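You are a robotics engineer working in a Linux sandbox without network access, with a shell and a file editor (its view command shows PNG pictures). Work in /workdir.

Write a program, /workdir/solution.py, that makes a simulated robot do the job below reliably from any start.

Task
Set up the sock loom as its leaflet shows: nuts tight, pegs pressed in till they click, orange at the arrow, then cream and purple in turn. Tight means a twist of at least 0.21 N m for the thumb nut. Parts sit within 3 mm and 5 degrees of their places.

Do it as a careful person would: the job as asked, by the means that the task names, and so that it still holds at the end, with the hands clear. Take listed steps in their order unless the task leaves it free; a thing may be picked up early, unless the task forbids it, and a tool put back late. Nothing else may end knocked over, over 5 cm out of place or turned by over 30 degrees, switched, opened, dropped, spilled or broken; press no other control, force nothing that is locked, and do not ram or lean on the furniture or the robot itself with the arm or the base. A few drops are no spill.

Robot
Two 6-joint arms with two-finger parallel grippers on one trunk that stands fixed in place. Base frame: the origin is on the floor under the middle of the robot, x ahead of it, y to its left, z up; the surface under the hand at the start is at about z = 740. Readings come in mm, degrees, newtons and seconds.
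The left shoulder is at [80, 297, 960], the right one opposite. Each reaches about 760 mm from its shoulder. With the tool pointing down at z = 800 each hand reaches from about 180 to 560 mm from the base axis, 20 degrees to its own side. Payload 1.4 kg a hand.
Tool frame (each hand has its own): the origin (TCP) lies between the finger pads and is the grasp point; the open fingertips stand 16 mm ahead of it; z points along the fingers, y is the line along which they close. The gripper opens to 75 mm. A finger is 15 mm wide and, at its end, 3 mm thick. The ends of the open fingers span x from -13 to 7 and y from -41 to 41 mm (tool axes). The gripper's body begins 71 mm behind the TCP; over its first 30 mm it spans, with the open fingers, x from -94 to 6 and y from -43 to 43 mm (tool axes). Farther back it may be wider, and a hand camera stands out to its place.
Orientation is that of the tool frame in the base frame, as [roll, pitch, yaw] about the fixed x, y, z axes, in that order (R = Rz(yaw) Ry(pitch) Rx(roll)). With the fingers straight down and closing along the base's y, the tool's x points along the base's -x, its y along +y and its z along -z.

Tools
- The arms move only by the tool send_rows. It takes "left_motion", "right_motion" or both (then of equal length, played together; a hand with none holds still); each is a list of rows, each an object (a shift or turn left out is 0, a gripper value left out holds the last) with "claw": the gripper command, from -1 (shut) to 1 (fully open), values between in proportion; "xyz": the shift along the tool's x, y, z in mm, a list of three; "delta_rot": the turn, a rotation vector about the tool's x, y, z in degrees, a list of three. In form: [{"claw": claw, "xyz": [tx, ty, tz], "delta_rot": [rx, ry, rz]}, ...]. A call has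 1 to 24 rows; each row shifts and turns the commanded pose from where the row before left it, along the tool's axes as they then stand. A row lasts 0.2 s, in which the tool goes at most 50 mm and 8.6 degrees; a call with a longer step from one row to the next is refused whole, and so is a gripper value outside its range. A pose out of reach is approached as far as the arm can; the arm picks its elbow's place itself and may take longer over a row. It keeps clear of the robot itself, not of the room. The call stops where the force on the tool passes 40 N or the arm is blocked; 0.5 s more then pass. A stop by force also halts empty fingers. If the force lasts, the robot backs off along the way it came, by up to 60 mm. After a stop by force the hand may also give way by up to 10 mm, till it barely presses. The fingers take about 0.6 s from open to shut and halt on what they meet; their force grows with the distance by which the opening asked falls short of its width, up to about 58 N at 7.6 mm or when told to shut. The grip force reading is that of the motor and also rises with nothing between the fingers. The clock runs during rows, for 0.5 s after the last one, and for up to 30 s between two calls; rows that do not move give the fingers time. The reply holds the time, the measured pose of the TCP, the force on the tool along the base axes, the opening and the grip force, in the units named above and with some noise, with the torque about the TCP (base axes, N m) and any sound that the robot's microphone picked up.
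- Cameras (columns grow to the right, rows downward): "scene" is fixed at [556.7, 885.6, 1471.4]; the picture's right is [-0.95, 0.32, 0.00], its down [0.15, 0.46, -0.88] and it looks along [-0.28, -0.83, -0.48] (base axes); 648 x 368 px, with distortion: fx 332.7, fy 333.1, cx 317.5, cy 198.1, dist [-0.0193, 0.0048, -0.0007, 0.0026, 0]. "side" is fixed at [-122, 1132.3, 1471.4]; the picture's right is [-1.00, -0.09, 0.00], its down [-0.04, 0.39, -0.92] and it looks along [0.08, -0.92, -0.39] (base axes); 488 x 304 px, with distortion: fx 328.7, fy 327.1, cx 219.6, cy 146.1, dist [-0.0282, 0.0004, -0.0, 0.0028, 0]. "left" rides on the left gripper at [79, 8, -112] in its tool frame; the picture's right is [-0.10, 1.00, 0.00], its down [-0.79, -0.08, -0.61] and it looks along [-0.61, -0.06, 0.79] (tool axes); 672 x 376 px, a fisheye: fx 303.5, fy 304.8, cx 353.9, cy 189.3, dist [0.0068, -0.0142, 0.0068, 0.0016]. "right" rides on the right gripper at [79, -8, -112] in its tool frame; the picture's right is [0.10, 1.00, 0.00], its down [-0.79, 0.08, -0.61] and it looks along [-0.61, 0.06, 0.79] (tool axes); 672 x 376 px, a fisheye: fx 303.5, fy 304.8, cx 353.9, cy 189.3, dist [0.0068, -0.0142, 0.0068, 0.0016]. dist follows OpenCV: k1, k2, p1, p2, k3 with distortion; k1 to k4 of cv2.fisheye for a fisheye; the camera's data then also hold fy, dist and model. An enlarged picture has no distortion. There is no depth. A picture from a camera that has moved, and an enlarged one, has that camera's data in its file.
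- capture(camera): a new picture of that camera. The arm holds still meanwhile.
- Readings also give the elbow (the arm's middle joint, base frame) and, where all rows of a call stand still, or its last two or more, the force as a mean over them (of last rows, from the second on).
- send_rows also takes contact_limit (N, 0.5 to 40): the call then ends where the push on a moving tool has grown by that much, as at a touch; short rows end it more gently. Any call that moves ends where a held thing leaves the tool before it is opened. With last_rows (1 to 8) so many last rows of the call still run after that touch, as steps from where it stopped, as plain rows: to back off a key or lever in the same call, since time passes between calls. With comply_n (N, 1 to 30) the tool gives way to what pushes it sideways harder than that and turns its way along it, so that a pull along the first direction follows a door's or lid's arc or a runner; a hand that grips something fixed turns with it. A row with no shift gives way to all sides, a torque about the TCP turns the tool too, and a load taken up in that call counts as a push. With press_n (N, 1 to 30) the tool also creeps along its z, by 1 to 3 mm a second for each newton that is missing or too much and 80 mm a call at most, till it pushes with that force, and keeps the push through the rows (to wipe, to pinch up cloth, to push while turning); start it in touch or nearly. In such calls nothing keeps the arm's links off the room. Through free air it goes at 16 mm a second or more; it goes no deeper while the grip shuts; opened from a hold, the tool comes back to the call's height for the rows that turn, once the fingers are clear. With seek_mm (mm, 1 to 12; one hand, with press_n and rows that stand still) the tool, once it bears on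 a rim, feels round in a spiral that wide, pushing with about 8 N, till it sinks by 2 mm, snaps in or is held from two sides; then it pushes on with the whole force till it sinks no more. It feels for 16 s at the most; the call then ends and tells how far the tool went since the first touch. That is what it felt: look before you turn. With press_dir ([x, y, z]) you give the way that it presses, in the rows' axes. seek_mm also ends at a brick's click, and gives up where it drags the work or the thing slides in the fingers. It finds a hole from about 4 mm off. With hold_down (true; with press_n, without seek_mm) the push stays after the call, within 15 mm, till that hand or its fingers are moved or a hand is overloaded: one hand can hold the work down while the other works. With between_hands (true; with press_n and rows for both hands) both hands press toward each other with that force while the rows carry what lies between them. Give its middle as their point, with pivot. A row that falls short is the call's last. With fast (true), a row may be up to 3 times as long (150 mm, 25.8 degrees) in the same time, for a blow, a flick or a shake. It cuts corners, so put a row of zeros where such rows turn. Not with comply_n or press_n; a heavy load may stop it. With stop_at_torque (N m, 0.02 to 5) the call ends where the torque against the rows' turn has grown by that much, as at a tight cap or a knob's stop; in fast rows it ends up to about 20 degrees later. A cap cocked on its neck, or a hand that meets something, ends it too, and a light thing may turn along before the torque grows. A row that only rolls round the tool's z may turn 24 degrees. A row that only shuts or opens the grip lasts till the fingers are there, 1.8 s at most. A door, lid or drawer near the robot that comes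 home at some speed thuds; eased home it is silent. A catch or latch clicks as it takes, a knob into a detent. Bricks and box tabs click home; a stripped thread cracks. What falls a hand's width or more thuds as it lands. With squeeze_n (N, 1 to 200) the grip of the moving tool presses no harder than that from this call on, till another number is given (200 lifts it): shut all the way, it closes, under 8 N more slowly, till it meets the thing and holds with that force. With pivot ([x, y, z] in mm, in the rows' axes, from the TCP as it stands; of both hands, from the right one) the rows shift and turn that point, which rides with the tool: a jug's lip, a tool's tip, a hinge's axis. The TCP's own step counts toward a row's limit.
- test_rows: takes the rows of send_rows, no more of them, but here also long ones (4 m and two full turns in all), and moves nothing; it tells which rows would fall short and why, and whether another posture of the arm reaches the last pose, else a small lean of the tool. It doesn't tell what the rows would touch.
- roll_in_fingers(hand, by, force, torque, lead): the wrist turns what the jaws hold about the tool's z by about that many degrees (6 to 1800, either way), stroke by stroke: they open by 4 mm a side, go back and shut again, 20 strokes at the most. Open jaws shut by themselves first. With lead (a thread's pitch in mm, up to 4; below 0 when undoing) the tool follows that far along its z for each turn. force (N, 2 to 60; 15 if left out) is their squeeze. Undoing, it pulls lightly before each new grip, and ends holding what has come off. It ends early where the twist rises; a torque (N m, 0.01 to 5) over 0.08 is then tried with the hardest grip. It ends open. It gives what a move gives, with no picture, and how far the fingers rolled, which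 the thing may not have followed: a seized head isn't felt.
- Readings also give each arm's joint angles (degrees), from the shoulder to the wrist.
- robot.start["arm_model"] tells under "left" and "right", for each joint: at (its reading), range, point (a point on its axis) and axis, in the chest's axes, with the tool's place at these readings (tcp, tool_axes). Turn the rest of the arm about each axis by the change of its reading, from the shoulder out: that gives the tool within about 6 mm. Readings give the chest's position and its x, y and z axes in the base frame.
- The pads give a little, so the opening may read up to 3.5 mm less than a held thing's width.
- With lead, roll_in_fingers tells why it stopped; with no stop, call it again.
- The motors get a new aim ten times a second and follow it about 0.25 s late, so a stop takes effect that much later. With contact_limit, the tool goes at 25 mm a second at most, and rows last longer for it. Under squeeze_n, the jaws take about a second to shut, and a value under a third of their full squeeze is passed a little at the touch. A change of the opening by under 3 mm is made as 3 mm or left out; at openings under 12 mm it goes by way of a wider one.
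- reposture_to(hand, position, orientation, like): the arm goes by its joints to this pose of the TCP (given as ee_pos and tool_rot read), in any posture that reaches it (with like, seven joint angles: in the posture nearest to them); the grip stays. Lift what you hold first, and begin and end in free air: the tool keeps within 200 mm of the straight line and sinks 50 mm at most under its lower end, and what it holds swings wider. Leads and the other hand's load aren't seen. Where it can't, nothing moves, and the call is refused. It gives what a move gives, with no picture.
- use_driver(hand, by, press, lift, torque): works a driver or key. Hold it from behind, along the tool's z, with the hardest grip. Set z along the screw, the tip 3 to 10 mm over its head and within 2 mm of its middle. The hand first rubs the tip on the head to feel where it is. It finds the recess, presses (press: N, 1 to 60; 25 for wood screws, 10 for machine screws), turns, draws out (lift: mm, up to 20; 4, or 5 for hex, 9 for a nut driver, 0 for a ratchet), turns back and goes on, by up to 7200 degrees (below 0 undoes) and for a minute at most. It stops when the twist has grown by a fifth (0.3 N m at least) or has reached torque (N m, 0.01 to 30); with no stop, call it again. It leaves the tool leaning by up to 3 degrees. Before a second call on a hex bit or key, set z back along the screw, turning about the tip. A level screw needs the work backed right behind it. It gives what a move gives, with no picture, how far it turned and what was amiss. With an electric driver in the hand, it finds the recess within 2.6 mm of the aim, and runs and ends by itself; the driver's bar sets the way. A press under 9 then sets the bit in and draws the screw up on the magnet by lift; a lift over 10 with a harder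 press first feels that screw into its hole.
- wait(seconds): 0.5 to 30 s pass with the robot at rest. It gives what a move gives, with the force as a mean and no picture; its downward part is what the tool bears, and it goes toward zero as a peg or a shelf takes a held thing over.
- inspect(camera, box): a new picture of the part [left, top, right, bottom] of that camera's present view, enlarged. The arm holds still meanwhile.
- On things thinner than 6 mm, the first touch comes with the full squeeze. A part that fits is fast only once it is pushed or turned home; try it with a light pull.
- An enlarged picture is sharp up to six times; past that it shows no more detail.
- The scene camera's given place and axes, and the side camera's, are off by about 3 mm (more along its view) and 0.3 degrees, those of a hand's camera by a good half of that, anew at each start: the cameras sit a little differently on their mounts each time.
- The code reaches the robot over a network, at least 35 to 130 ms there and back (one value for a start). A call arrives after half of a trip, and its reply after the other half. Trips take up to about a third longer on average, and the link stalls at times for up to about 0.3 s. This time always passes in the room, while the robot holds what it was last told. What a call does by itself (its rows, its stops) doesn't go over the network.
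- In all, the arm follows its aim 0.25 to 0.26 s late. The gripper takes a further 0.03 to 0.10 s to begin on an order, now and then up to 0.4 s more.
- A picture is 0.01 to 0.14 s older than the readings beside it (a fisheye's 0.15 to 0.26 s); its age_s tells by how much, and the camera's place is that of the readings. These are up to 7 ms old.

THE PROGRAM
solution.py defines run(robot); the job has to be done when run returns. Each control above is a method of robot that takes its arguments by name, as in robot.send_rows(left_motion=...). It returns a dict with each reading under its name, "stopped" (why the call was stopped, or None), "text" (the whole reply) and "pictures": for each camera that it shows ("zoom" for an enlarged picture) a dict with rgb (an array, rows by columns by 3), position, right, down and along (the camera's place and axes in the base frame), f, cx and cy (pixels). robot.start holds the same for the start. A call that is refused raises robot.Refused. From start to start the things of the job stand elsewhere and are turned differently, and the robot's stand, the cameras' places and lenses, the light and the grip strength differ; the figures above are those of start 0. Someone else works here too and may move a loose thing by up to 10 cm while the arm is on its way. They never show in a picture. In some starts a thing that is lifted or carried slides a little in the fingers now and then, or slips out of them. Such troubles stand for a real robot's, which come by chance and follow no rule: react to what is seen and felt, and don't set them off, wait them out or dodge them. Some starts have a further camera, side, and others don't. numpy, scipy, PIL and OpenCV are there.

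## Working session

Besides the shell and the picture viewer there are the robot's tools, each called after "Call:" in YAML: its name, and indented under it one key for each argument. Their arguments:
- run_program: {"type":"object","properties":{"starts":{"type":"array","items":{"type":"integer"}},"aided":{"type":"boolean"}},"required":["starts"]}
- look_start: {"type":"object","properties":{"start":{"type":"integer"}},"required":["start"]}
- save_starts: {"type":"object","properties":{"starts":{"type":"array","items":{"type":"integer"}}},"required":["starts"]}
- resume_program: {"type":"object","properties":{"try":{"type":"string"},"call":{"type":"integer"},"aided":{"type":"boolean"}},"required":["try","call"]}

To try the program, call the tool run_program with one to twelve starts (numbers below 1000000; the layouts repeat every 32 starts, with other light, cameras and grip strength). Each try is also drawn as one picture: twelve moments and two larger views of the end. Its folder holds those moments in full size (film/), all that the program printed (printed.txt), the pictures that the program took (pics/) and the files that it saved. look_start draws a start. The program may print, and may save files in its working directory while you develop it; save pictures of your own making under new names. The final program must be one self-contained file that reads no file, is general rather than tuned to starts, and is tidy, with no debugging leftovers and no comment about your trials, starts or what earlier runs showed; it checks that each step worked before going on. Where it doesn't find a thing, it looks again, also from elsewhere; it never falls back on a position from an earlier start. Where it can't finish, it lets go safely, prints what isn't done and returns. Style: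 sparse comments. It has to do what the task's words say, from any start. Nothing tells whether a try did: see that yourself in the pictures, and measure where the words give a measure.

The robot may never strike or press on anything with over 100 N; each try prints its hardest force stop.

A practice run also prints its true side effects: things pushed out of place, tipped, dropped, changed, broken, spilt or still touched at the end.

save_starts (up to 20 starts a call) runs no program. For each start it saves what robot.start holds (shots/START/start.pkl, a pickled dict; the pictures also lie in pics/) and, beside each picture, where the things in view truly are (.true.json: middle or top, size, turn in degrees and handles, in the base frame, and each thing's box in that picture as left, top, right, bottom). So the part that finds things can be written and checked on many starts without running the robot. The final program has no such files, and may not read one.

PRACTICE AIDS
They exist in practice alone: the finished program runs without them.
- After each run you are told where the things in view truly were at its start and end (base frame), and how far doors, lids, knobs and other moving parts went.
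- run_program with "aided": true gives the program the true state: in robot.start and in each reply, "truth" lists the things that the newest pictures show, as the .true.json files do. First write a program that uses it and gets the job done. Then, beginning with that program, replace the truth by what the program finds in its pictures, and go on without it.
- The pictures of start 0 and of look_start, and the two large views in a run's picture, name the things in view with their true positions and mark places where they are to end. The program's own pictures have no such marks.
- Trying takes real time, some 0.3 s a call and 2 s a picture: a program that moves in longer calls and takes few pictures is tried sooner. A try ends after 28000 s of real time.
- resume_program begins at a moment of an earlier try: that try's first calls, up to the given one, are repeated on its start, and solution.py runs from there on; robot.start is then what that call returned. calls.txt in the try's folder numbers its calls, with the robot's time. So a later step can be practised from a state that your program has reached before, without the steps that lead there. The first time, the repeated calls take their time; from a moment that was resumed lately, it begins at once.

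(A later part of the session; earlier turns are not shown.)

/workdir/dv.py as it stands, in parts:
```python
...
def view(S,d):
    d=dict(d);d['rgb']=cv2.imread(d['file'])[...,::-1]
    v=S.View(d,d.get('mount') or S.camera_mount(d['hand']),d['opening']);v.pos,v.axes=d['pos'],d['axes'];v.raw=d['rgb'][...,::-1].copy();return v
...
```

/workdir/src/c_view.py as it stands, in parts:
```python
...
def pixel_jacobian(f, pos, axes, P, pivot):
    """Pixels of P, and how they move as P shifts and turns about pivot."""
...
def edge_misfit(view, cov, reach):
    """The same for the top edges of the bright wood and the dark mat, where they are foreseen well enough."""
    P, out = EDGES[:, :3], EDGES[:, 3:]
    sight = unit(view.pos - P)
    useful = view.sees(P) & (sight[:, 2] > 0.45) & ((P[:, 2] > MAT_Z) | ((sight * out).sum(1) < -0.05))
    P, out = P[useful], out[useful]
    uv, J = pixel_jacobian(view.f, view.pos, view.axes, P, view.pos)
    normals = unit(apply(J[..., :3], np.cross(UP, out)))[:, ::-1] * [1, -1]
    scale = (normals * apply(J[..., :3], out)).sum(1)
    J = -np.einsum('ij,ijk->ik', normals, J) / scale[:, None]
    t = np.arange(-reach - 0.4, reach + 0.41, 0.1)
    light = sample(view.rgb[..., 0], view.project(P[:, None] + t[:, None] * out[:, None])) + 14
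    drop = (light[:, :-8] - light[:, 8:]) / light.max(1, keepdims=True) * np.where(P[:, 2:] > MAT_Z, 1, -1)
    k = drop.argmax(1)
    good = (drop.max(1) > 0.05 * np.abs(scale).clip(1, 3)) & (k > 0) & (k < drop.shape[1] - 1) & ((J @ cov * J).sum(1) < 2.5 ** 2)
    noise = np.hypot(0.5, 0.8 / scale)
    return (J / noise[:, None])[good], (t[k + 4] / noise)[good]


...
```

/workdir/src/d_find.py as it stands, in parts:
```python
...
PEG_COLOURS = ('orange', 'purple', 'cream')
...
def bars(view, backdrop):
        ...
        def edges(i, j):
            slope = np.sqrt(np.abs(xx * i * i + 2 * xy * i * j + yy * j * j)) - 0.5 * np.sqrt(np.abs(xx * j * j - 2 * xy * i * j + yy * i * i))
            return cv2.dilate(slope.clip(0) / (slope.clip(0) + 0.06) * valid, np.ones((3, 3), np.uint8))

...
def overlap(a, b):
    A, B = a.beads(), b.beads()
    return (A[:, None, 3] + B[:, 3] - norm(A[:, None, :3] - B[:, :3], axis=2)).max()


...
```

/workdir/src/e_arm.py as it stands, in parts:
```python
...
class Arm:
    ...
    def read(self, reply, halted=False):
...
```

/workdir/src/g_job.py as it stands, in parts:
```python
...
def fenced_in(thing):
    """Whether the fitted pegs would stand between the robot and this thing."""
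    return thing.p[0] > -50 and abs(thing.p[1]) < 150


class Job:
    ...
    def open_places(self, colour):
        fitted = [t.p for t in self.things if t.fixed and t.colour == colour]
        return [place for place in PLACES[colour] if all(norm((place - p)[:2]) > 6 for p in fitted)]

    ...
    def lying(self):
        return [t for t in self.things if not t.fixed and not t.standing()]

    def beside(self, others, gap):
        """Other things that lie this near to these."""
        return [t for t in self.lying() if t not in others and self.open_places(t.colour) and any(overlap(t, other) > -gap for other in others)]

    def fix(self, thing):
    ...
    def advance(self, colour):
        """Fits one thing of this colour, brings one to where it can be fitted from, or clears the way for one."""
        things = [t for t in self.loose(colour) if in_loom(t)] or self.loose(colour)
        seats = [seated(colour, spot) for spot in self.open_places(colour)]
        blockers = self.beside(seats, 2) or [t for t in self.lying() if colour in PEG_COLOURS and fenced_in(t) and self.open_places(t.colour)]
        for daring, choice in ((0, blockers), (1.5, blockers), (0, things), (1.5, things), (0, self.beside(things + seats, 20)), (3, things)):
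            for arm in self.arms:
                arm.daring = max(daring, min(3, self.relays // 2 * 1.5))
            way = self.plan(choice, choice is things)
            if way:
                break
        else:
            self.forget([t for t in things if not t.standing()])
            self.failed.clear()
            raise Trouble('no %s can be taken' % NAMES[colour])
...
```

```bash
cd /workdir && sed -n 341,660p src/g_job.py
```

```text
        arm = self.arm
        path, R, out, gain = plan_swipe(arm, goal)
        arm.travel(arm.joints(path[0] + 7 * out + 16 * UP, R))
        self.observe()
        arm.grip(0, 5)
        arm.line(path[0] + 7 * out + UP, R, step=3)
        arm.settle(path[0] + 7 * out, R, PEG_PAD, tol=1.0, tries=2)
        path = np.vstack([path[0] + 3 * out, path])
        ahead = np.outer(np.linspace(0, 3, len(path)).clip(0, 1), arm.strain(arm.held.foot(), -0.6 * out))
        arm.follow(arm.joints(path, np.broadcast_to(R, (len(path), 3, 3))), ahead)
        arm.settle(path[-1], R, PEG_PAD, tol=1.2, tries=2)
        arm.line(path[-1] + 5 * out, R, step=3)
        arm.grip(0)
        arm.held = arm.held.swung(gain)
        arm.rise(25)
        found = arm.measure(np.linspace(-gain, 15 * np.sign(gain), 7), 2.0) > CLEAR_FIT
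        if not found or swing(arm.held) < -22:
            arm.held = arm.held.swung(END_ON - swing(arm.held) if gain > 0 else 0)
            raise Trouble('the peg is not to be made out in the fingers')

    def aim(self, last):
        """Swings the peg until a hole can take it; gives that hole and the hand's yaw, or None if none is in reach."""
        arm, holes = self.arm, self.places_for(self.arm.held)
        for swipes in range(5):
            cost, yaw = insertions(arm, holes, arm.held.p, [swing(arm.held)])
            swiped = swipe_costs(insertions(arm, holes, arm.held.p, PEG_LEANS)[0].min(0))
            if cost.min() < swiped.min() + 3 + 2 * swipes or not np.isfinite(swiped.min()) or swipes == 4:
                break
            self.swipe(PEG_LEANS[swiped.argmin()])
        k = np.argmin(cost[:, 0] - [2 * np.array_equal(hole, last) for hole in holes])
        return (holes[k], yaw[k, 0]) if np.isfinite(cost[k, 0]) else (None, None)

    def fit_peg(self):
        arm, hole, offset, slid = self.arm, None, np.zeros(2), bool(self.arm.held.refused)
        for attempt in range(12):
            last, (hole, yaw) = hole, self.aim(hole)
            if hole is None:
                return self.lay()
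            again, b = np.array_equal(hole, last), swing(arm.held)
            R = arm.upright(tool(yaw, b))
            arm.travel(arm.joints(hole + (15 if again else 21) * UP - R @ arm.held.foot(), R), claw=0, squeeze_n=200)
            view = arm.look()
            self.check_load(2.0 if slid else 0.2)
            if abs(swing(arm.held) - b) > 6:
                continue
            spot = min([hole] + list(view.on_plane(dark_spots(view)[:, :2], RAIL_Z)), key=lambda P: 2.5 if P is hole else norm(P - hole))
            offset = offset * again + (attempt > 2) * self.rng.normal(0, 0.5, 2)
            off = self.enter(spot, yaw, offset)
            slid = off is None
            if off is not None:
                offset = np.clip(0.6 * offset - (0.3, 0.5) * np.clip(off[:2], -3, 3), -1.6, 1.6)
                arm.rise(RAIL_Z + 12 - arm.tip()[2], step=4)
            elif self.seat(spot):
                return
        raise Trouble('the peg does not go in')

    def slide_in(self, mark, R, offset, way, tilt):
        """Lands the held thing tilted and short of the mark, drags it along way so that it dips in, and straightens it."""
        arm, t = self.arm, np.linspace(0, 1, 5)[1:, None]
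        tip, leaning = arm.held.foot(), expm(np.radians(tilt) * (1 - np.vstack([0, t]))) @ R
        start = mark + offset - 2 * way - leaning[0] @ tip
        arm.line(start + 8 * UP, leaning[0], step=6, rest=0)
        arm.line(start + 3 * UP, leaning[0], step=2.5)
        arm.settle(start + 3 * UP, leaning[0], tip, tol=0.7, weights=(1, 1, 0.5, 0.3, 0.3, 0.1), tries=4)
        arm.line(start - 2 * UP, leaning[0], step=2)
        drag = arm.joints(start - 2 * UP + t * (6 * way - 2 * UP), leaning[[0] * 4])
        straighten = arm.joints(mark + (1 - t) * offset - (4 + 3 * t) * UP + (4 - 3 * t) * way - leaning[1:] @ tip, leaning[1:])
        arm.follow(np.vstack([drag, straighten]), arm.strain(tip, -2 * UP))

    def enter(self, hole, yaw, offset):
        """Tries the peg's tip in the hole; gives how far off it is, unless it sank."""
        arm, axes = self.arm, rot('z', yaw)
        arm.heard = ''
        self.slide_in(hole, arm.upright(tool(yaw, swing(arm.held))), axes[:, :2] @ offset, -axes[:, 0], -8 * axes[:, 1])
        held, view = arm.held, arm.look()
        seen = arm.measure(view=view) > 0.6
        off = (arm.tip() - hole) @ axes
        arm.held = arm.held if off[2] > -5 else held
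        dipped = seen and off[2] < -1.7 and abs(off[1]) < 2 and -2 < off[0] < 4.5
        return None if 'snap' in arm.heard or dipped or off[2] < -7 and norm(off[:2]) < 3.5 else off

    def press(self, hole, forces, sway=0.0):
        """Pushes harder and harder until the peg clicks or strays; gives the depth of its tip once the push is off."""
        arm = self.arm
        tip, R, force = arm.held.foot(), arm.pose()[1], 0
        with contextlib.suppress(Trouble):
            for force in np.minimum(forces, 18 / np.abs(arm.strain(tip, UP)).max()) if 'snap' not in arm.heard else ():
                arm.push(tip, force, sway)
                off, tilt = arm.tip() - hole, norm(logm(arm.pose()[1] @ R.T))
                if 'snap' in arm.heard or tilt > 0.2 or norm(off[:2]) > 5 + force / 3 or off[2] < -16 - force / 2:
                    break
            arm.push(tip, force / 3)
        arm.push(tip, 0)
        return RAIL_Z - arm.tip()[2]

    def seat(self, hole):
        """Presses the peg home, or leaves it standing for a fresh grip. False if it has come out again."""
        arm, key = self.arm, tuple(nearest(PEG_HOLES, hole))
        depth = self.press(hole, (4, 8, 12, 16, 20))
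        if depth > 3 and 'snap' not in arm.heard:
            depth = self.press(hole, (14, 22, 31), min(1.8 + 1.6 * self.presses.count(key), 5))
        clicked = 'snap' in arm.heard
        self.presses += [key] * bool(depth > 3)
        hopeless = not clicked and depth > 7 and (self.presses.count(key) > 7 or len(arm.held.refused) > 4)
        if not clicked and not hopeless and arm.draws_out():
            arm.held.refused += (part(hole),) * bool(8 < depth < 14)
            self.presses = [other for other in self.presses if other != key]
            self.fitters.clear()
            return False
        peg = self.leave(hole, clicked or hopeless)
        self.unclicked += [peg] * bool(hopeless)
        self.release(25)
        return True

    def leave(self, hole, for_good):
        peg = peg_in(hole + 3 * UP * (not for_good), self.arm.held.colour, 0.5)
        peg.refused, peg.fixed = self.arm.held.refused, for_good
        self.things.append(peg)
        return peg

    def fit_on_stud(self):
        arm, kind, colour = self.arm, self.arm.held.kind, self.arm.held.colour
        arm.grip(0)
        self.check_load(2.0)
        studs, P, poses = zip(*[(stud, p, R) for stud in self.open_places(colour) for p, R in seatings(colour, stud)])
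        turned = np.array(poses) @ arm.held.R.T
        cost = effort(arm, P - turned @ arm.held.p, turned, self.grasp.opening, (4, 14))
        if not np.isfinite(cost.min()):
            raise Trouble('the %s cannot be brought to a stud' % kind)
        stud, pose, ahead = studs[cost.argmin()], poses[cost.argmin()], np.array([1.0, 0, 0])

        def hand(height, twist=3.0):
            R = rot('z', np.sign(stud[1]) * np.asarray(twist)) @ pose @ arm.held.R.T
            return stud + np.multiply.outer(height, UP) - R @ arm.held.foot(), R

        for attempt in range(24):
            if attempt % 3 == 0:
                arm.travel(arm.joints(*hand(14 if attempt else 20)))
                arm.look()
                self.check_load()
            aside = 1.5 * ahead + rot('z', 90 + 137.5 * attempt) @ ahead * 0.9 * np.sqrt(attempt % 12)
            self.slide_in(stud, hand(0)[1], aside, ahead, np.array([0, -3 if kind == 'bridge' else -7, 0]))
            if arm.tip()[2] < stud[2] - 4.5 and norm((arm.tip() - stud)[:2]) < 6:
                break
            arm.rise(stud[2] + 8 - arm.tip()[2], step=4)
        else:
            raise Trouble('the %s does not go onto the stud' % kind)
        if kind == 'bridge':
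            self.drop_between_rails(hand)
        arm.push(arm.held.foot(), 3)
        arm.push(arm.held.foot(), 0)
        self.fix(seated(colour, stud))
        self.release(self.grasp.opening)

    def drop_between_rails(self, hand):
        """Rests the bridge's high edge on the far rail and twists it off."""
        arm = self.arm
        for start, end in ((3, -2), (5, -3), (3, -5), (7, 0), (2, -7), (5, -5)):
            arm.line(*hand(-10, start), step=3)
            heights = np.r_[-12, -14, -16, [-17.5] * 7, -19, -20.5, -22, -23.5]
            twists = np.r_[[start] * 3, np.linspace(start, end, 7), np.linspace(end, (start + end) / 2, 4)]
            with contextlib.suppress(Trouble):
                arm.follow(arm.joints(*hand(heights, twists)), np.outer(ramp(heights, -11, -17), arm.strain(arm.held.foot(), -2 * UP)))
            if arm.held.carried(*arm.pose()).at(60, 0, -12)[2] < RAIL_Z - 3.5:
                return
            arm.rise(RAIL_Z + 4 - arm.tip()[2], step=3)
        raise Trouble('the bridge does not go between the rails')

    def tighten(self, stud):
        nut = next(t for t in self.things if t.fixed and t.kind == 'nut' and norm((t.p - stud)[:2]) < 6)
        arm = max(self.arms, key=lambda arm: strokes(arm, stud + UP)[0])
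        _, turns, pad = strokes(arm, stud + UP)
        if turns is None:
            raise Trouble('the nut is out of reach')
        self.use(arm)
        turns = rot('z', -np.arange(0, 10 * len(turns) - 9, STROKE_STEP / 2)) @ turns[0]

        def joints(steps, lift=0.0):
            return arm.joints(nut.p + (lift - 5) * UP - turns[steps] @ pad, turns[steps])

        arm.grip(44)
        arm.travel(joints(0, 25))
        arm.look()
        arm.line(nut.p - 5 * UP - turns[0] @ pad, turns[0], step=3)
        readings, total, strained = [], 0, 6 * (nut.p[2] < NUT_LOW)
        while total < 12 * 360:
            arm.settle(nut.p - 5 * UP - turns[0] @ pad, turns[0], pad, tol=1.4, tries=3)
            arm.grip(0, 48 if strained else 28)
            if not 22 < arm.opening < 31:
                if total == 0 and arm.opening < 10:
                    self.forget([nut])
                raise Trouble('the fingers missed the nut')
            k = 0
            while k < len(turns) - 2:
                steps = np.arange(k, min(k + (2 if strained else 11 if nut.p[2] < NUT_LOW else 25), len(turns)), 1 if strained else 2)[1:]
                turned = (steps[-1] - k) * STROKE_STEP / 2
                nut.p[2] = max(NUT_TOP, nut.p[2] - turned / 360)
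                arm.follow(joints(steps), slack=10, rest=1)
                k, total = steps[-1], total + turned
                twist = arm.twist - (np.percentile(readings, 40) if len(readings) > 4 else 0.15)
                if twist > TIGHT and strained:
                    self.tight.append(tuple(stud))
                    nut.p[2] = NUT_TOP
                    arm.play([arm.motor], rest=2)
                    return self.release(44)
                if twist > 0.12 and not strained:
                    arm.grip(0, 48)
                strained = 6 if twist > 0.12 else max(strained - 1, 0)
                readings += [arm.twist] * (not strained)
            arm.grip(44)
            arm.sync()
            arm.follow(joints(np.r_[k:0:-2, 0]))
        raise Trouble('the nut does not tighten')

    def recover(self):
        arm = self.arm
        arm.sync()
        self.fitters.clear()
        near = arm.pose()[0] if self.grasp is None or arm.held else self.grasp.p
        if self.grasp is not None:
            self.failed.append((arm.hand, self.grasp.p, self.grasp.R))
        if arm.held and arm.opening > 5:
            held = arm.held.carried(*arm.pose())
            if not over_loom(held.foot()) or arm.draws_out():
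                arm.rise(12, step=3)
                arm.rise(12)
                arm.sync()
                return self.lay()
            if in_loom(held):
                self.leave(nearest(PEG_HOLES, held.foot()), 'snap' in arm.heard)
            elif held.kind != 'peg' and norm((nearest(STUDS, held.p) - held.p)[:2]) < 6:
                self.fix(seated(held.colour, nearest(STUDS, held.p)))
        self.release(max(arm.opening + 7 * (arm.opening < 54), 22))
        arm.sync()
        self.search(near)

    def attempt(self, action, *arguments):
        """Runs one step, and after trouble gets the hand empty and clear again."""
        for step in [lambda: action(*arguments)] + [self.recover] * 4:
            try:
                step()
                break
            except Exception as trouble:
                print('Trouble:', trouble)
        self.grasp = None if self.arm.held is None else self.grasp
        return self.arm.held is None

    def get_ready(self):
        for arm in self.arms:
            arm.sync()
        for arm in self.arms:
            self.use(arm)
            arm.calibrate()

    def complete(self, colour):
        """Fills all places of this colour; tells whether that worked."""
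        for turn in range(6 * len(PLACES[colour]) + 20):
            overdue = turn > 2 * len(PLACES[colour]) + 4 and turn % 6 == 0 and self.searches[colour] < 4
            slack = [stud for stud in STUDS if colour == 'brass' and tuple(stud) not in self.tight
                     and not any(np.array_equal(stud, place) for place in self.open_places(colour))]
            if slack:
                step = self.tighten, slack[0]
            elif not self.open_places(colour):
                return True
            elif self.loose(colour) and not overdue:
                step = self.advance, colour
            elif self.searches[colour] < 10:
                step = self.seek, colour
            else:
                break
            if self.arm.clock > TIME_LIMIT or not self.attempt(*step):
                break
        return False

    def review(self):
        """Looks over the loom and reopens the place of any peg whose hole shows empty."""
        for y in (-80, 80):
            for view in self.scan([np.array([0.0, y, RAIL_Z])], 270):
                spots = view.on_plane(dark_spots(view)[:, :2], RAIL_Z)
                empty = [spot for spot in spots if hole_shade(view, spot, np.eye(3), 4.2) < 0.6]
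                self.forget([t for t in self.things if t.fixed and t.kind == 'peg' and any(norm((spot - t.p)[:2]) < 2 for spot in empty)])

    def work(self):
        for _ in range(3):
            try:
                self.get_ready()
                break
            except Exception as trouble:
                print('Trouble:', trouble)
        else:
            return
        for side in (-1, 1):
            self.attempt(self.survey, side)
        for colour in list(PLACES) * 2:
            if len(self.loose(colour)) < len(PLACES[colour]):
                self.attempt(self.seek, colour)
        if all(self.complete(colour) for colour in PLACES):
            self.attempt(self.review)
            all(self.complete(colour) for colour in PEG_COLOURS)

    def finish(self):
        arm = self.arm
        for step in ([lambda: self.release(arm.opening + 12)] if arm.held else []) + [lambda: arm.travel(PARK)]:
                step()
        missing = ['%d x %s not fitted' % (len(self.open_places(c)), NAMES[c]) for c in PLACES if self.open_places(c)]
        missing += ['a thumb nut not tight'] * (2 - len(self.tight)) + ['a %s did not click' % NAMES[t.colour] for t in self.unclicked]
        print('Not done: ' + '; '.join(missing) if missing else 'The loom is set up.')


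def run(robot):
    job = Job(robot)
    job.work()
    job.finish()
```

```bash
cd /workdir && awk 'length>140 {print FILENAME": "FNR": "length}' src/*.py; grep -n "view.edges\|\.edges" src/*.py dbg.py dbg2.py; cat t47.py; cat dbg.py dbg2.py
```

```text
src/d_find.py: 147: 143
src/g_job.py: 70: 144
src/g_job.py: 238: 142
src/g_job.py: 239: 142
src/e_arm.py:338:        view.holes, view.edges, view.cov = len(holes), int(weight.sum()), post
import re,glob,numpy as np,dv
S=dv.module()
from sol_mod import *
rows=[]
for f in sorted(glob.glob('runs/03[469]_start*/log.txt')+glob.glob('runs/040_start*/log.txt')):
    L=open(f).read().split('\n'); cur=None
    for l in L:
        l=re.sub(r'\s+',' ',l.strip()).replace('[ ','[')
        m=re.match(r't(\d+) (PICK|CARRY) (\w+) (\w+)( STAND)? \[(.*?)\] h(\S+) e(\S+) s\S+ yaw (\S+) lean (\S+) side (\S+) open (\S+) w (\S+)',l)
        if m:
            cur=dict(run=f[5:-8],t=int(m[1]),col=m[4],st=bool(m[5]),pos=np.array(m[6].split(),float),h=float(m[7]),R=tool(float(m[9]),float(m[10]),float(m[11])),w=int(m[13]),res=None,lean=float(m[10]),side=float(m[11])); rows.append(cur); continue
        if cur is None: continue
        m=re.match(r'got w (\S+) p \[(.*?)\]',l)
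        if m and cur['res'] is None: cur['res']='ok'; cur['p']=np.array(m[2].split(),float); cur['re']='replanned' in l
        if 'left the tool' in l and cur['res']=='ok': cur['res']='lost'
        if l.startswith('laid') or l.startswith('enter'): cur=None; continue
        if l.startswith('Trouble') and cur['res'] is None: cur['res']='shut' if 'did not shut' in l or 'left the' in l else 'down' if 'get down' in l else 'other'
        m=re.match(r'recover t\d+ \[(.*?)\] w (\S+)',l)
        if m and 'p' not in cur:
            P=cur['pos']-(19.8*rot('z',cur['h'])[:,0] if cur['w']==13 else 0); cur['p']=(P-np.array(m[1].split(),float))@cur['R']; cur['got']=float(m[2])
np.set_printoptions(precision=1,suppress=True,linewidth=200)
for w in (51,13):
    Q=[r for r in rows if r['w']==w and r['col'] in PEG_COLOURS and not r['st'] and 'p' in r]
    print('width',w,{k:sum(r['res']==k for r in Q) for k in ('ok','lost','shut','down','other')})
    print(' ok z',np.percentile([r['p'][2] for r in Q if r['res']=='ok'],(5,50,75,90,95,98,100)))
    for r in Q:
        if r['res'] in ('shut','lost'): print('  ',r['run'],r['t'],r['res'],r['pos'],'lean',r['lean'],r['side'],r['p'],r.get('got'))
# ---- debugging layer
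import pickle, time, re, builtins, resource
LOG=open('log.txt','w')
def print(*a): builtins.print(*a,file=LOG,flush=True)
np.set_printoptions(precision=1, suppress=True, linewidth=170)
NVIEW=[0]; TAG=['']; LAST={}; VERBOSE=1
def _picture(self, box):
    r=self.listen(self.robot.inspect(camera=self.hand, box=[int(v) for v in box])); pic=r['pictures']['zoom']
    view=View(pic,self.mount,self.opening); LAST['pic']=(pic,r.get('truth')); view.n=NVIEW[0]; NVIEW[0]+=1
    return view
Arm.picture=_picture
def _logged(f):
    def g(self,*a,**k):
        p,R=self.pose(); view=f(self,*a,**k); p1,R1=self.pose(); pic,truth=LAST['pic']
        d=dict(n=view.n,tag=TAG[0],hand=self.hand,f=pic['f'],cx=pic['cx'],cy=pic['cy'],pos=view.pos,axes=view.axes,tool=(p1,R1),before=(p,R),opening=self.opening,holes=getattr(view,'holes',-1),tint=np.median(self.casts,0),mount=self.mount,edges=getattr(view,'edges',-1),
               q=self.q,motor=self.motor,cmd=self.cmd,errors=self.errors,truth=truth,t=LAST.get('t'),things=[(t.kind,t.colour,t.p,t.R,t.score) for t in self.things],
               held=None if self.held is None else (self.held.kind,self.held.colour,self.held.p,self.held.R,self.held.score))
        with open('views.pkl','ab') as fh: pickle.dump(d,fh)
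        if VERBOSE>1 and d['holes']>=0: print('  view',view.n,TAG[0],self.hand,'holes',view.holes,'edges',getattr(view,'edges',0),'jump',p1-p,'%.2f'%np.degrees(norm(logm(R1@R.T))))
        return view
    return g
Arm.look=_logged(Arm.look); Arm.zoom=_logged(Arm.zoom)
def note(view,things):
    with open('extra.pkl','ab') as fh: pickle.dump((view.n,[(t.kind,t.colour,t.p,t.R,t.score) for t in things]),fh)
_read=Arm.read
class TimeUp(BaseException): pass
CAP=[4600]
def read(self,reply,halted=False):
    LAST['t']=reply['time_s']; self.reply=reply
    if reply['time_s']>CAP[0]: CAP[0]=1e9; raise TimeUp()
    odd=[l for l in reply['text'].split('\n') if l and not re.match(r'(left|right)_(ee_pos|tool_rot|ft_force|torque|width|grasp_force|joint angles|elbow): [^a-z]*$|chest|head pan|time_s|stops so far|(left|right)_mean force|(left|right) joints allow',l)]
    if odd and reply['time_s']>0 and VERBOSE: print('      ! t%.0f'%reply['time_s'],*odd)
    return _read(self,reply,halted)
Arm.read=read
def info(a,tag,*more):
    r=a.reply;h=a.hand;p,R=a.pose()
    print(tag,'t%.1f'%r['time_s'],p,'F',np.array(r[h+'_ft_force']),'e',a.cmd-a.motor,'w',a.opening,r[h+'_grasp_force'],*more)
# ---- job tracing
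import traceback
def T(): return 't%.0f'%LAST.get('t',0)
def deg(R):
    y=heading(R[:,1])-90; Q=rot('z',-y)@R
    return 'yaw %.0f lean %.0f side %.0f'%((y+180)%360-180,np.degrees(np.arctan2(Q[0,2],-Q[2,2])),np.degrees(np.arcsin(R[2,1])))
def desc(t): return '%s%s %s h%.0f e%.0f s%.2f'%(t.colour,' STAND' if t.standing() else '',t.middle(),heading(-t.R[:,2] if t.kind=='peg' else t.R[:,0]),np.degrees(np.arcsin(t.R[2,2 if t.kind=='peg' else 0])),t.score)
def wrap(cls,name,before=None,after=None):
    f=getattr(cls,name)
    def g(self,*a,**k):
        old=TAG[0]
        if cls is Job and name!='observe': TAG[0]=name
        if before: before(self,*a,**k)
        try: r=f(self,*a,**k)
        finally: TAG[0]=old
        if after: after(self,r,*a,**k)
        return r
    setattr(cls,name,g)
def held(a):
    h=a.held; return 'p %s b %.1f side %.1f'%(h.p,swing(h),np.degrees(np.arcsin(np.clip(-h.R[1,2],-1,1)))) if h.kind=='peg' else 'p %s'%h.p
wrap(Job,'take',lambda s,arm,t,g,f:print(T(),'PICK' if f else 'CARRY',arm.hand,desc(t),deg(g.R),'open %d w %.0f cost %.1f d%.1f'%(g.opening,g.width,g.cost,arm.daring),'head' if g.by_head else '','v%d'%NVIEW[0]),
     lambda s,r,arm,t,g,f:print('   got w %.1f'%arm.opening,held(arm),'' if apart(s.grasp,g.p,g.R)<1 else 'replanned '+deg(s.grasp.R)))
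wrap(Job,'swipe',lambda s,goal:print('   swipe to',goal,'from %.0f'%swing(s.arm.held)))
_ps=plan_swipe
def plan_swipe(arm,goal):
    r=_ps(arm,goal); print('      wall',r[0][-1],deg(r[1]),'gain %.0f n %d'%(r[3],len(r[0]))); return r
wrap(Arm,'measure',None,lambda a,r,*x,**k:print('      measure %.2f'%r,held(a),'v%d'%(NVIEW[0]-1)))
def post_enter(s,r,hole,yaw,o): print('   enter',hole[:2],'yaw %.0f q2 %.0f'%(yaw,s.arm.q[2]),o,'seen',rot('z',-yaw)@(s.arm.tip()-hole),'IN' if r is None else 'miss')
wrap(Job,'enter',None,post_enter)
wrap(Arm,'draws_out',None,lambda a,r:print('   draws_out',r,LAST.pop('d',''),'w %.1f'%a.opening,T(),'v%d'%NVIEW[0]))
wrap(Job,'review',None,lambda s,r:print(T(),'review v%d'%NVIEW[0]))
def pre_push(a,point,force,sway=0): LAST['F']=max(LAST.get('F',0),force)
wrap(Arm,'push',pre_push)
wrap(Job,'press',lambda s,*a:LAST.update(F=0),lambda s,r,h,f,sway=0:print('   %s F %.0f'%('rock' if sway else 'press',LAST['F']),'depth %.1f'%r,'SNAP' if 'snap' in s.arm.heard else 'none',s.arm.held.refused))
def post_slide(s,r,mark,R,off,way,tilt):
    if s.arm.held.kind!='peg': print('   slide',mark[1],'q2 %.0f'%s.arm.q[2],off[:2],'->',s.arm.tip()-mark)
wrap(Job,'slide_in',None,post_slide)
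def pre_rails(s,hand): LAST['rails']=[]; LAST['tw']=[]
wrap(Job,'drop_between_rails',pre_rails,lambda s,r,h:print('   rails',LAST.pop('rails')))
def post_follow(a,r,path,*x,**k):
    if 'rails' in LAST and len(path)==14 and x: LAST['rails'].append((round(float(a.tip()[2]),1),round(float(a.held.carried(*a.pose()).at(60,0,-12)[2]),1)))
wrap(Arm,'follow',None,post_follow)
wrap(Job,'lay',None,lambda s,r:print('   laid',deg(s.arm.pose()[1]),s.arm.pose()[0]))
wrap(Job,'fit_on_stud',None,lambda s,r:print('   on stud',deg(s.arm.pose()[1]),T()))
wrap(Job,'tighten',lambda s,stud:(LAST.update(tw=[]),print(T(),'tighten',stud)),lambda s,r,stud:print('   tight',s.arm.hand,deg(s.arm.pose()[1]),len(LAST['tw']),np.array(LAST['tw'][-14:]).round(2).tolist()))
wrap(Arm,'follow',None,lambda a,r,*x,**k:LAST['tw'].append(a.twist) if k.get('slack')==10 else None)
wrap(Job,'survey',None,lambda s,r,*a:print(T(),'survey',{c:len(s.loose(c)) for c in list(PLACES)+[None]},'v%d'%NVIEW[0]))
wrap(Job,'recover',lambda s:print('   recover',T(),s.arm.pose()[0],'w',s.arm.opening,'v%d'%NVIEW[0],LAST.pop('rails','')))
wrap(Job,'fit_peg')
def logged_things(s,r):
    with open('after.pkl','ab') as fh: pickle.dump((r.n,[(t.kind,t.colour,t.p,t.R,t.score) for t in s.things]),fh)
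wrap(Job,'observe',None,logged_things)
def summary(s,r): print('END',T(),'open',{c:len(s.open_places(c)) for c in PLACES},'tight',len(s.tight),'fails',len(s.failed),'cpu %.0f'%time.process_time(),'MB',resource.getrusage(0).ru_maxrss//1024)
wrap(Job,'finish',None,summary)

_print=print
def print(*a):
    _print(*a)
    if a and a[0]=='Trouble:' and not isinstance(a[1],Trouble): _print(traceback.format_exc())
def run(robot):
    job=Job(robot)
    try: job.work()
    except TimeUp: print('TIME UP')
    except Exception: print('CRASH',traceback.format_exc())
    job.finish()
wrap(Job,'confirm',None,lambda s,r,t:print('   confirm',desc(t),any(overlap(u,t)>5 for u in s.lying()),T()))
```

```bash
cd /workdir && python3 t47.py 2>&1 | tail -60
```

```text
width 51 {'ok': 156, 'lost': 1, 'shut': 14, 'down': 12, 'other': 7}
 ok z [ 9.7 11.2 11.8 14.2 15.3 16.7 18. ]
   034_start72 1643 lost [  3.  244.1 757.9] lean 25.0 3.0 [-21.9   0.3  20.6] None
   036_start25 2342 shut [ 161.8 -176.5  746.9] lean 40.0 -1.0 [-0.8 -1.6 20.1] 42.6
   036_start25 2791 shut [ 53.  -73.2 758.1] lean 10.0 -2.0 [ 5.1 -0.2  9.9] 42.9
   036_start25 2968 shut [ 53.4 -76.2 758.1] lean 5.0 -2.0 [ 4.6  2.1 11.5] 44.4
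   036_start25 3122 shut [167.8  71.8 747. ] lean 45.0 -2.0 [-1.8 -0.4 16.7] 43.2
   036_start25 3165 shut [ 55.1  89.7 758.2] lean 25.0 -2.0 [ 6.9 -1.8  9.2] 42.0
   036_start25 3442 shut [174.5 150.7 747.1] lean 40.0 2.0 [-1.4 -0.2 15.7] 43.2
   036_start25 3499 shut [173.9 144.9 747.1] lean 40.0 -2.0 [-2.7 -1.9 15.5] 43.2
   036_start25 3541 shut [173.8 143.1 747.1] lean 40.0 -2.0 [-1.9  0.9 15.4] 43.2
   036_start25 3610 shut [174.1 144.2 747.1] lean 40.0 2.0 [ 1.   1.2 16.9] 44.4
   039_start265 2945 shut [ 124.3 -346.2  757.9] lean 50.0 1.0 [ 0.4 -2.2 17. ] 42.9
   039_start48 1080 shut [ 159.3 -182.5  746.9] lean 45.0 1.0 [-1.6  1.6 16.6] 44.4
   039_start57 1610 shut [ 158.9 -182.2  746.9] lean 45.0 1.0 [-1.5  0.3 15.9] 43.1
   040_start1029 2681 shut [ 161.5 -270.3  749.6] lean 46.0 8.0 [-1.9  1.5 17.6] 42.8
   040_start1040 2492 shut [ 158.7 -264.7  746.8] lean 45.0 1.0 [-0.7  0.6 17.3] 44.3
width 13 {'ok': 589, 'lost': 10, 'shut': 1, 'down': 21, 'other': 9}
 ok z [10.2 11.4 12.  12.7 13.6 14.7 17.1]
   034_start133 1378 lost [-33.9 247.1 764.7] lean 51.0 0.0 [ 2.6 -0.5 12.2] None
   034_start46 880 lost [-43.3 420.1 752.2] lean 15.0 0.0 [-0.9 -1.7 11.4] None
   034_start46 1273 lost [ 13.4 379.3 757.7] lean -1.0 10.0 [-0.2 -0.9 11.9] None
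   034_start64 1716 lost [  78.9 -381.1  757.9] lean 31.0 0.0 [ 1.6 -0.3 11.9] None
   036_start25 1993 lost [ 151.6 -198.4  751.2] lean 26.0 9.0 [ 0.6  0.3 13.7] None
   036_start27 1193 shut [-30.1 234.4 762.2] lean 33.0 10.0 [ 4.6  0.4 16.8] 0.0
   039_start23 2521 lost [-141.2  -75.1  757.8] lean -21.0 -0.0 [-2.6 -0.  11.8] None
   039_start265 2211 lost [-120.3  141.5  758. ] lean -7.0 -0.0 [ 1.6 -1.  11.6] None
   039_start56 2891 lost [-137.3   56.1  757.8] lean -11.0 -0.0 [-3.3  0.4 10.9] None
   039_start99 1926 lost [-149.2  190.1  757.8] lean -11.0 -0.0 [-0.1 -0.9 11.9] None
   040_start1032 1835 lost [-150.2  -55.8  758.2] lean -12.0 -0.0 [-3.1  1.   9.7] None
```

```bash
cd /workdir && python3 - <<'EOF'
import re
def sub(path, old, new):
    s=open(path).read(); assert s.count(old)==1,(path,old,s.count(old)); open(path,'w').write(s.replace(old,new))
sub('src/e_arm.py',"view.holes, view.edges, view.cov = len(holes), int(weight.sum()), post","view.holes, view.cov = len(holes), post")
sub('src/c_view.py',"""    uv, J = pixel_jacobian(view.f, view.pos, view.axes, P, view.pos)
    normals =""","""    J = pixel_jacobian(view.f, view.pos, view.axes, P, view.pos)[1]
    normals =""")
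sub('src/d_find.py',"""            slope = np.sqrt(np.abs(xx * i * i + 2 * xy * i * j + yy * j * j)) - 0.5 * np.sqrt(np.abs(xx * j * j - 2 * xy * i * j + yy * i * i))
            return cv2.dilate(slope.clip(0) / (slope.clip(0) + 0.06) * valid, np.ones((3, 3), np.uint8))""",
"""            right, wrong = xx * i * i + 2 * xy * i * j + yy * j * j, xx * j * j - 2 * xy * i * j + yy * i * i
            slope = (np.sqrt(np.abs(right)) - 0.5 * np.sqrt(np.abs(wrong))).clip(0)
            return cv2.dilate(slope / (slope + 0.06) * valid, np.ones((3, 3), np.uint8))""")
sub('src/g_job.py',"""    def beside(self, others, gap):
        \"\"\"Other things that lie this near to these.\"\"\"
        return [t for t in self.lying() if t not in others and self.open_places(t.colour) and any(overlap(t, other) > -gap for other in others)]
""","""    def waiting(self):
        return [t for t in self.lying() if self.open_places(t.colour)]

    def beside(self, others, gap):
        \"\"\"Other things that lie this near to these.\"\"\"
        return [t for t in self.waiting() if t not in others and any(overlap(t, other) > -gap for other in others)]
""")
sub('src/g_job.py',"""        blockers = self.beside(seats, 2) or [t for t in self.lying() if colour in PEG_COLOURS and fenced_in(t) and self.open_places(t.colour)]
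        for daring, choice in ((0, blockers), (1.5, blockers), (0, things), (1.5, things), (0, self.beside(things + seats, 20)), (3, things)):
""","""        blockers = self.beside(seats, 2) or [t for t in self.waiting() if colour in PEG_COLOURS and fenced_in(t)]
        neighbours = self.beside(things + seats, 20)
        for daring, choice in ((0, blockers), (1.5, blockers), (0, things), (1.5, things), (0, neighbours), (3, things)):
""")
EOF
awk 'length>140 {print FILENAME": "FNR": "length}' src/*.py; ./build.sh dbg.py dbg2.py && diff <(cat old/src_040/*.py) <(cat src/*.py)
mkdir -p old/src_041 && cp src/*.py old/src_041/
```

```text
426c426
<     uv, J = pixel_jacobian(view.f, view.pos, view.axes, P, view.pos)
---
>     J = pixel_jacobian(view.f, view.pos, view.axes, P, view.pos)[1]
636,637c636,638
<             slope = np.sqrt(np.abs(xx * i * i + 2 * xy * i * j + yy * j * j)) - 0.5 * np.sqrt(np.abs(xx * j * j - 2 * xy * i * j + yy * i * i))
<             return cv2.dilate(slope.clip(0) / (slope.clip(0) + 0.06) * valid, np.ones((3, 3), np.uint8))
---
>             right, wrong = xx * i * i + 2 * xy * i * j + yy * j * j, xx * j * j - 2 * xy * i * j + yy * i * i
>             slope = (np.sqrt(np.abs(right)) - 0.5 * np.sqrt(np.abs(wrong))).clip(0)
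>             return cv2.dilate(slope / (slope + 0.06) * valid, np.ones((3, 3), np.uint8))
1093c1094
<         view.holes, view.edges, view.cov = len(holes), int(weight.sum()), post
---
>         view.holes, view.cov = len(holes), post
1435a1437,1439
>     def waiting(self):
>         return [t for t in self.lying() if self.open_places(t.colour)]
> 
1438c1442
<         return [t for t in self.lying() if t not in others and self.open_places(t.colour) and any(overlap(t, other) > -gap for other in others)]
---
>         return [t for t in self.waiting() if t not in others and any(overlap(t, other) > -gap for other in others)]
1606,1607c1610,1612
<         blockers = self.beside(seats, 2) or [t for t in self.lying() if colour in PEG_COLOURS and fenced_in(t) and self.open_places(t.colour)]
<         for daring, choice in ((0, blockers), (1.5, blockers), (0, things), (1.5, things), (0, self.beside(things + seats, 20)), (3, things)):
---
>         blockers = self.beside(seats, 2) or [t for t in self.waiting() if colour in PEG_COLOURS and fenced_in(t)]
>         neighbours = self.beside(things + seats, 20)
>         for daring, choice in ((0, blockers), (1.5, blockers), (0, things), (1.5, things), (0, neighbours), (3, things)):
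1988c1993,1994
<                 self.forget([t for t in self.things if t.fixed and t.kind == 'peg' and np.any(norm((spots - t.p)[:, :2], axis=1) < 2)])
---
>                 empty = [spot for spot in spots if hole_shade(view, spot, np.eye(3), 4.2) < 0.6]
>                 self.forget([t for t in self.things if t.fixed and t.kind == 'peg' and any(norm((spot - t.p)[:2]) < 2 for spot in empty)])
```

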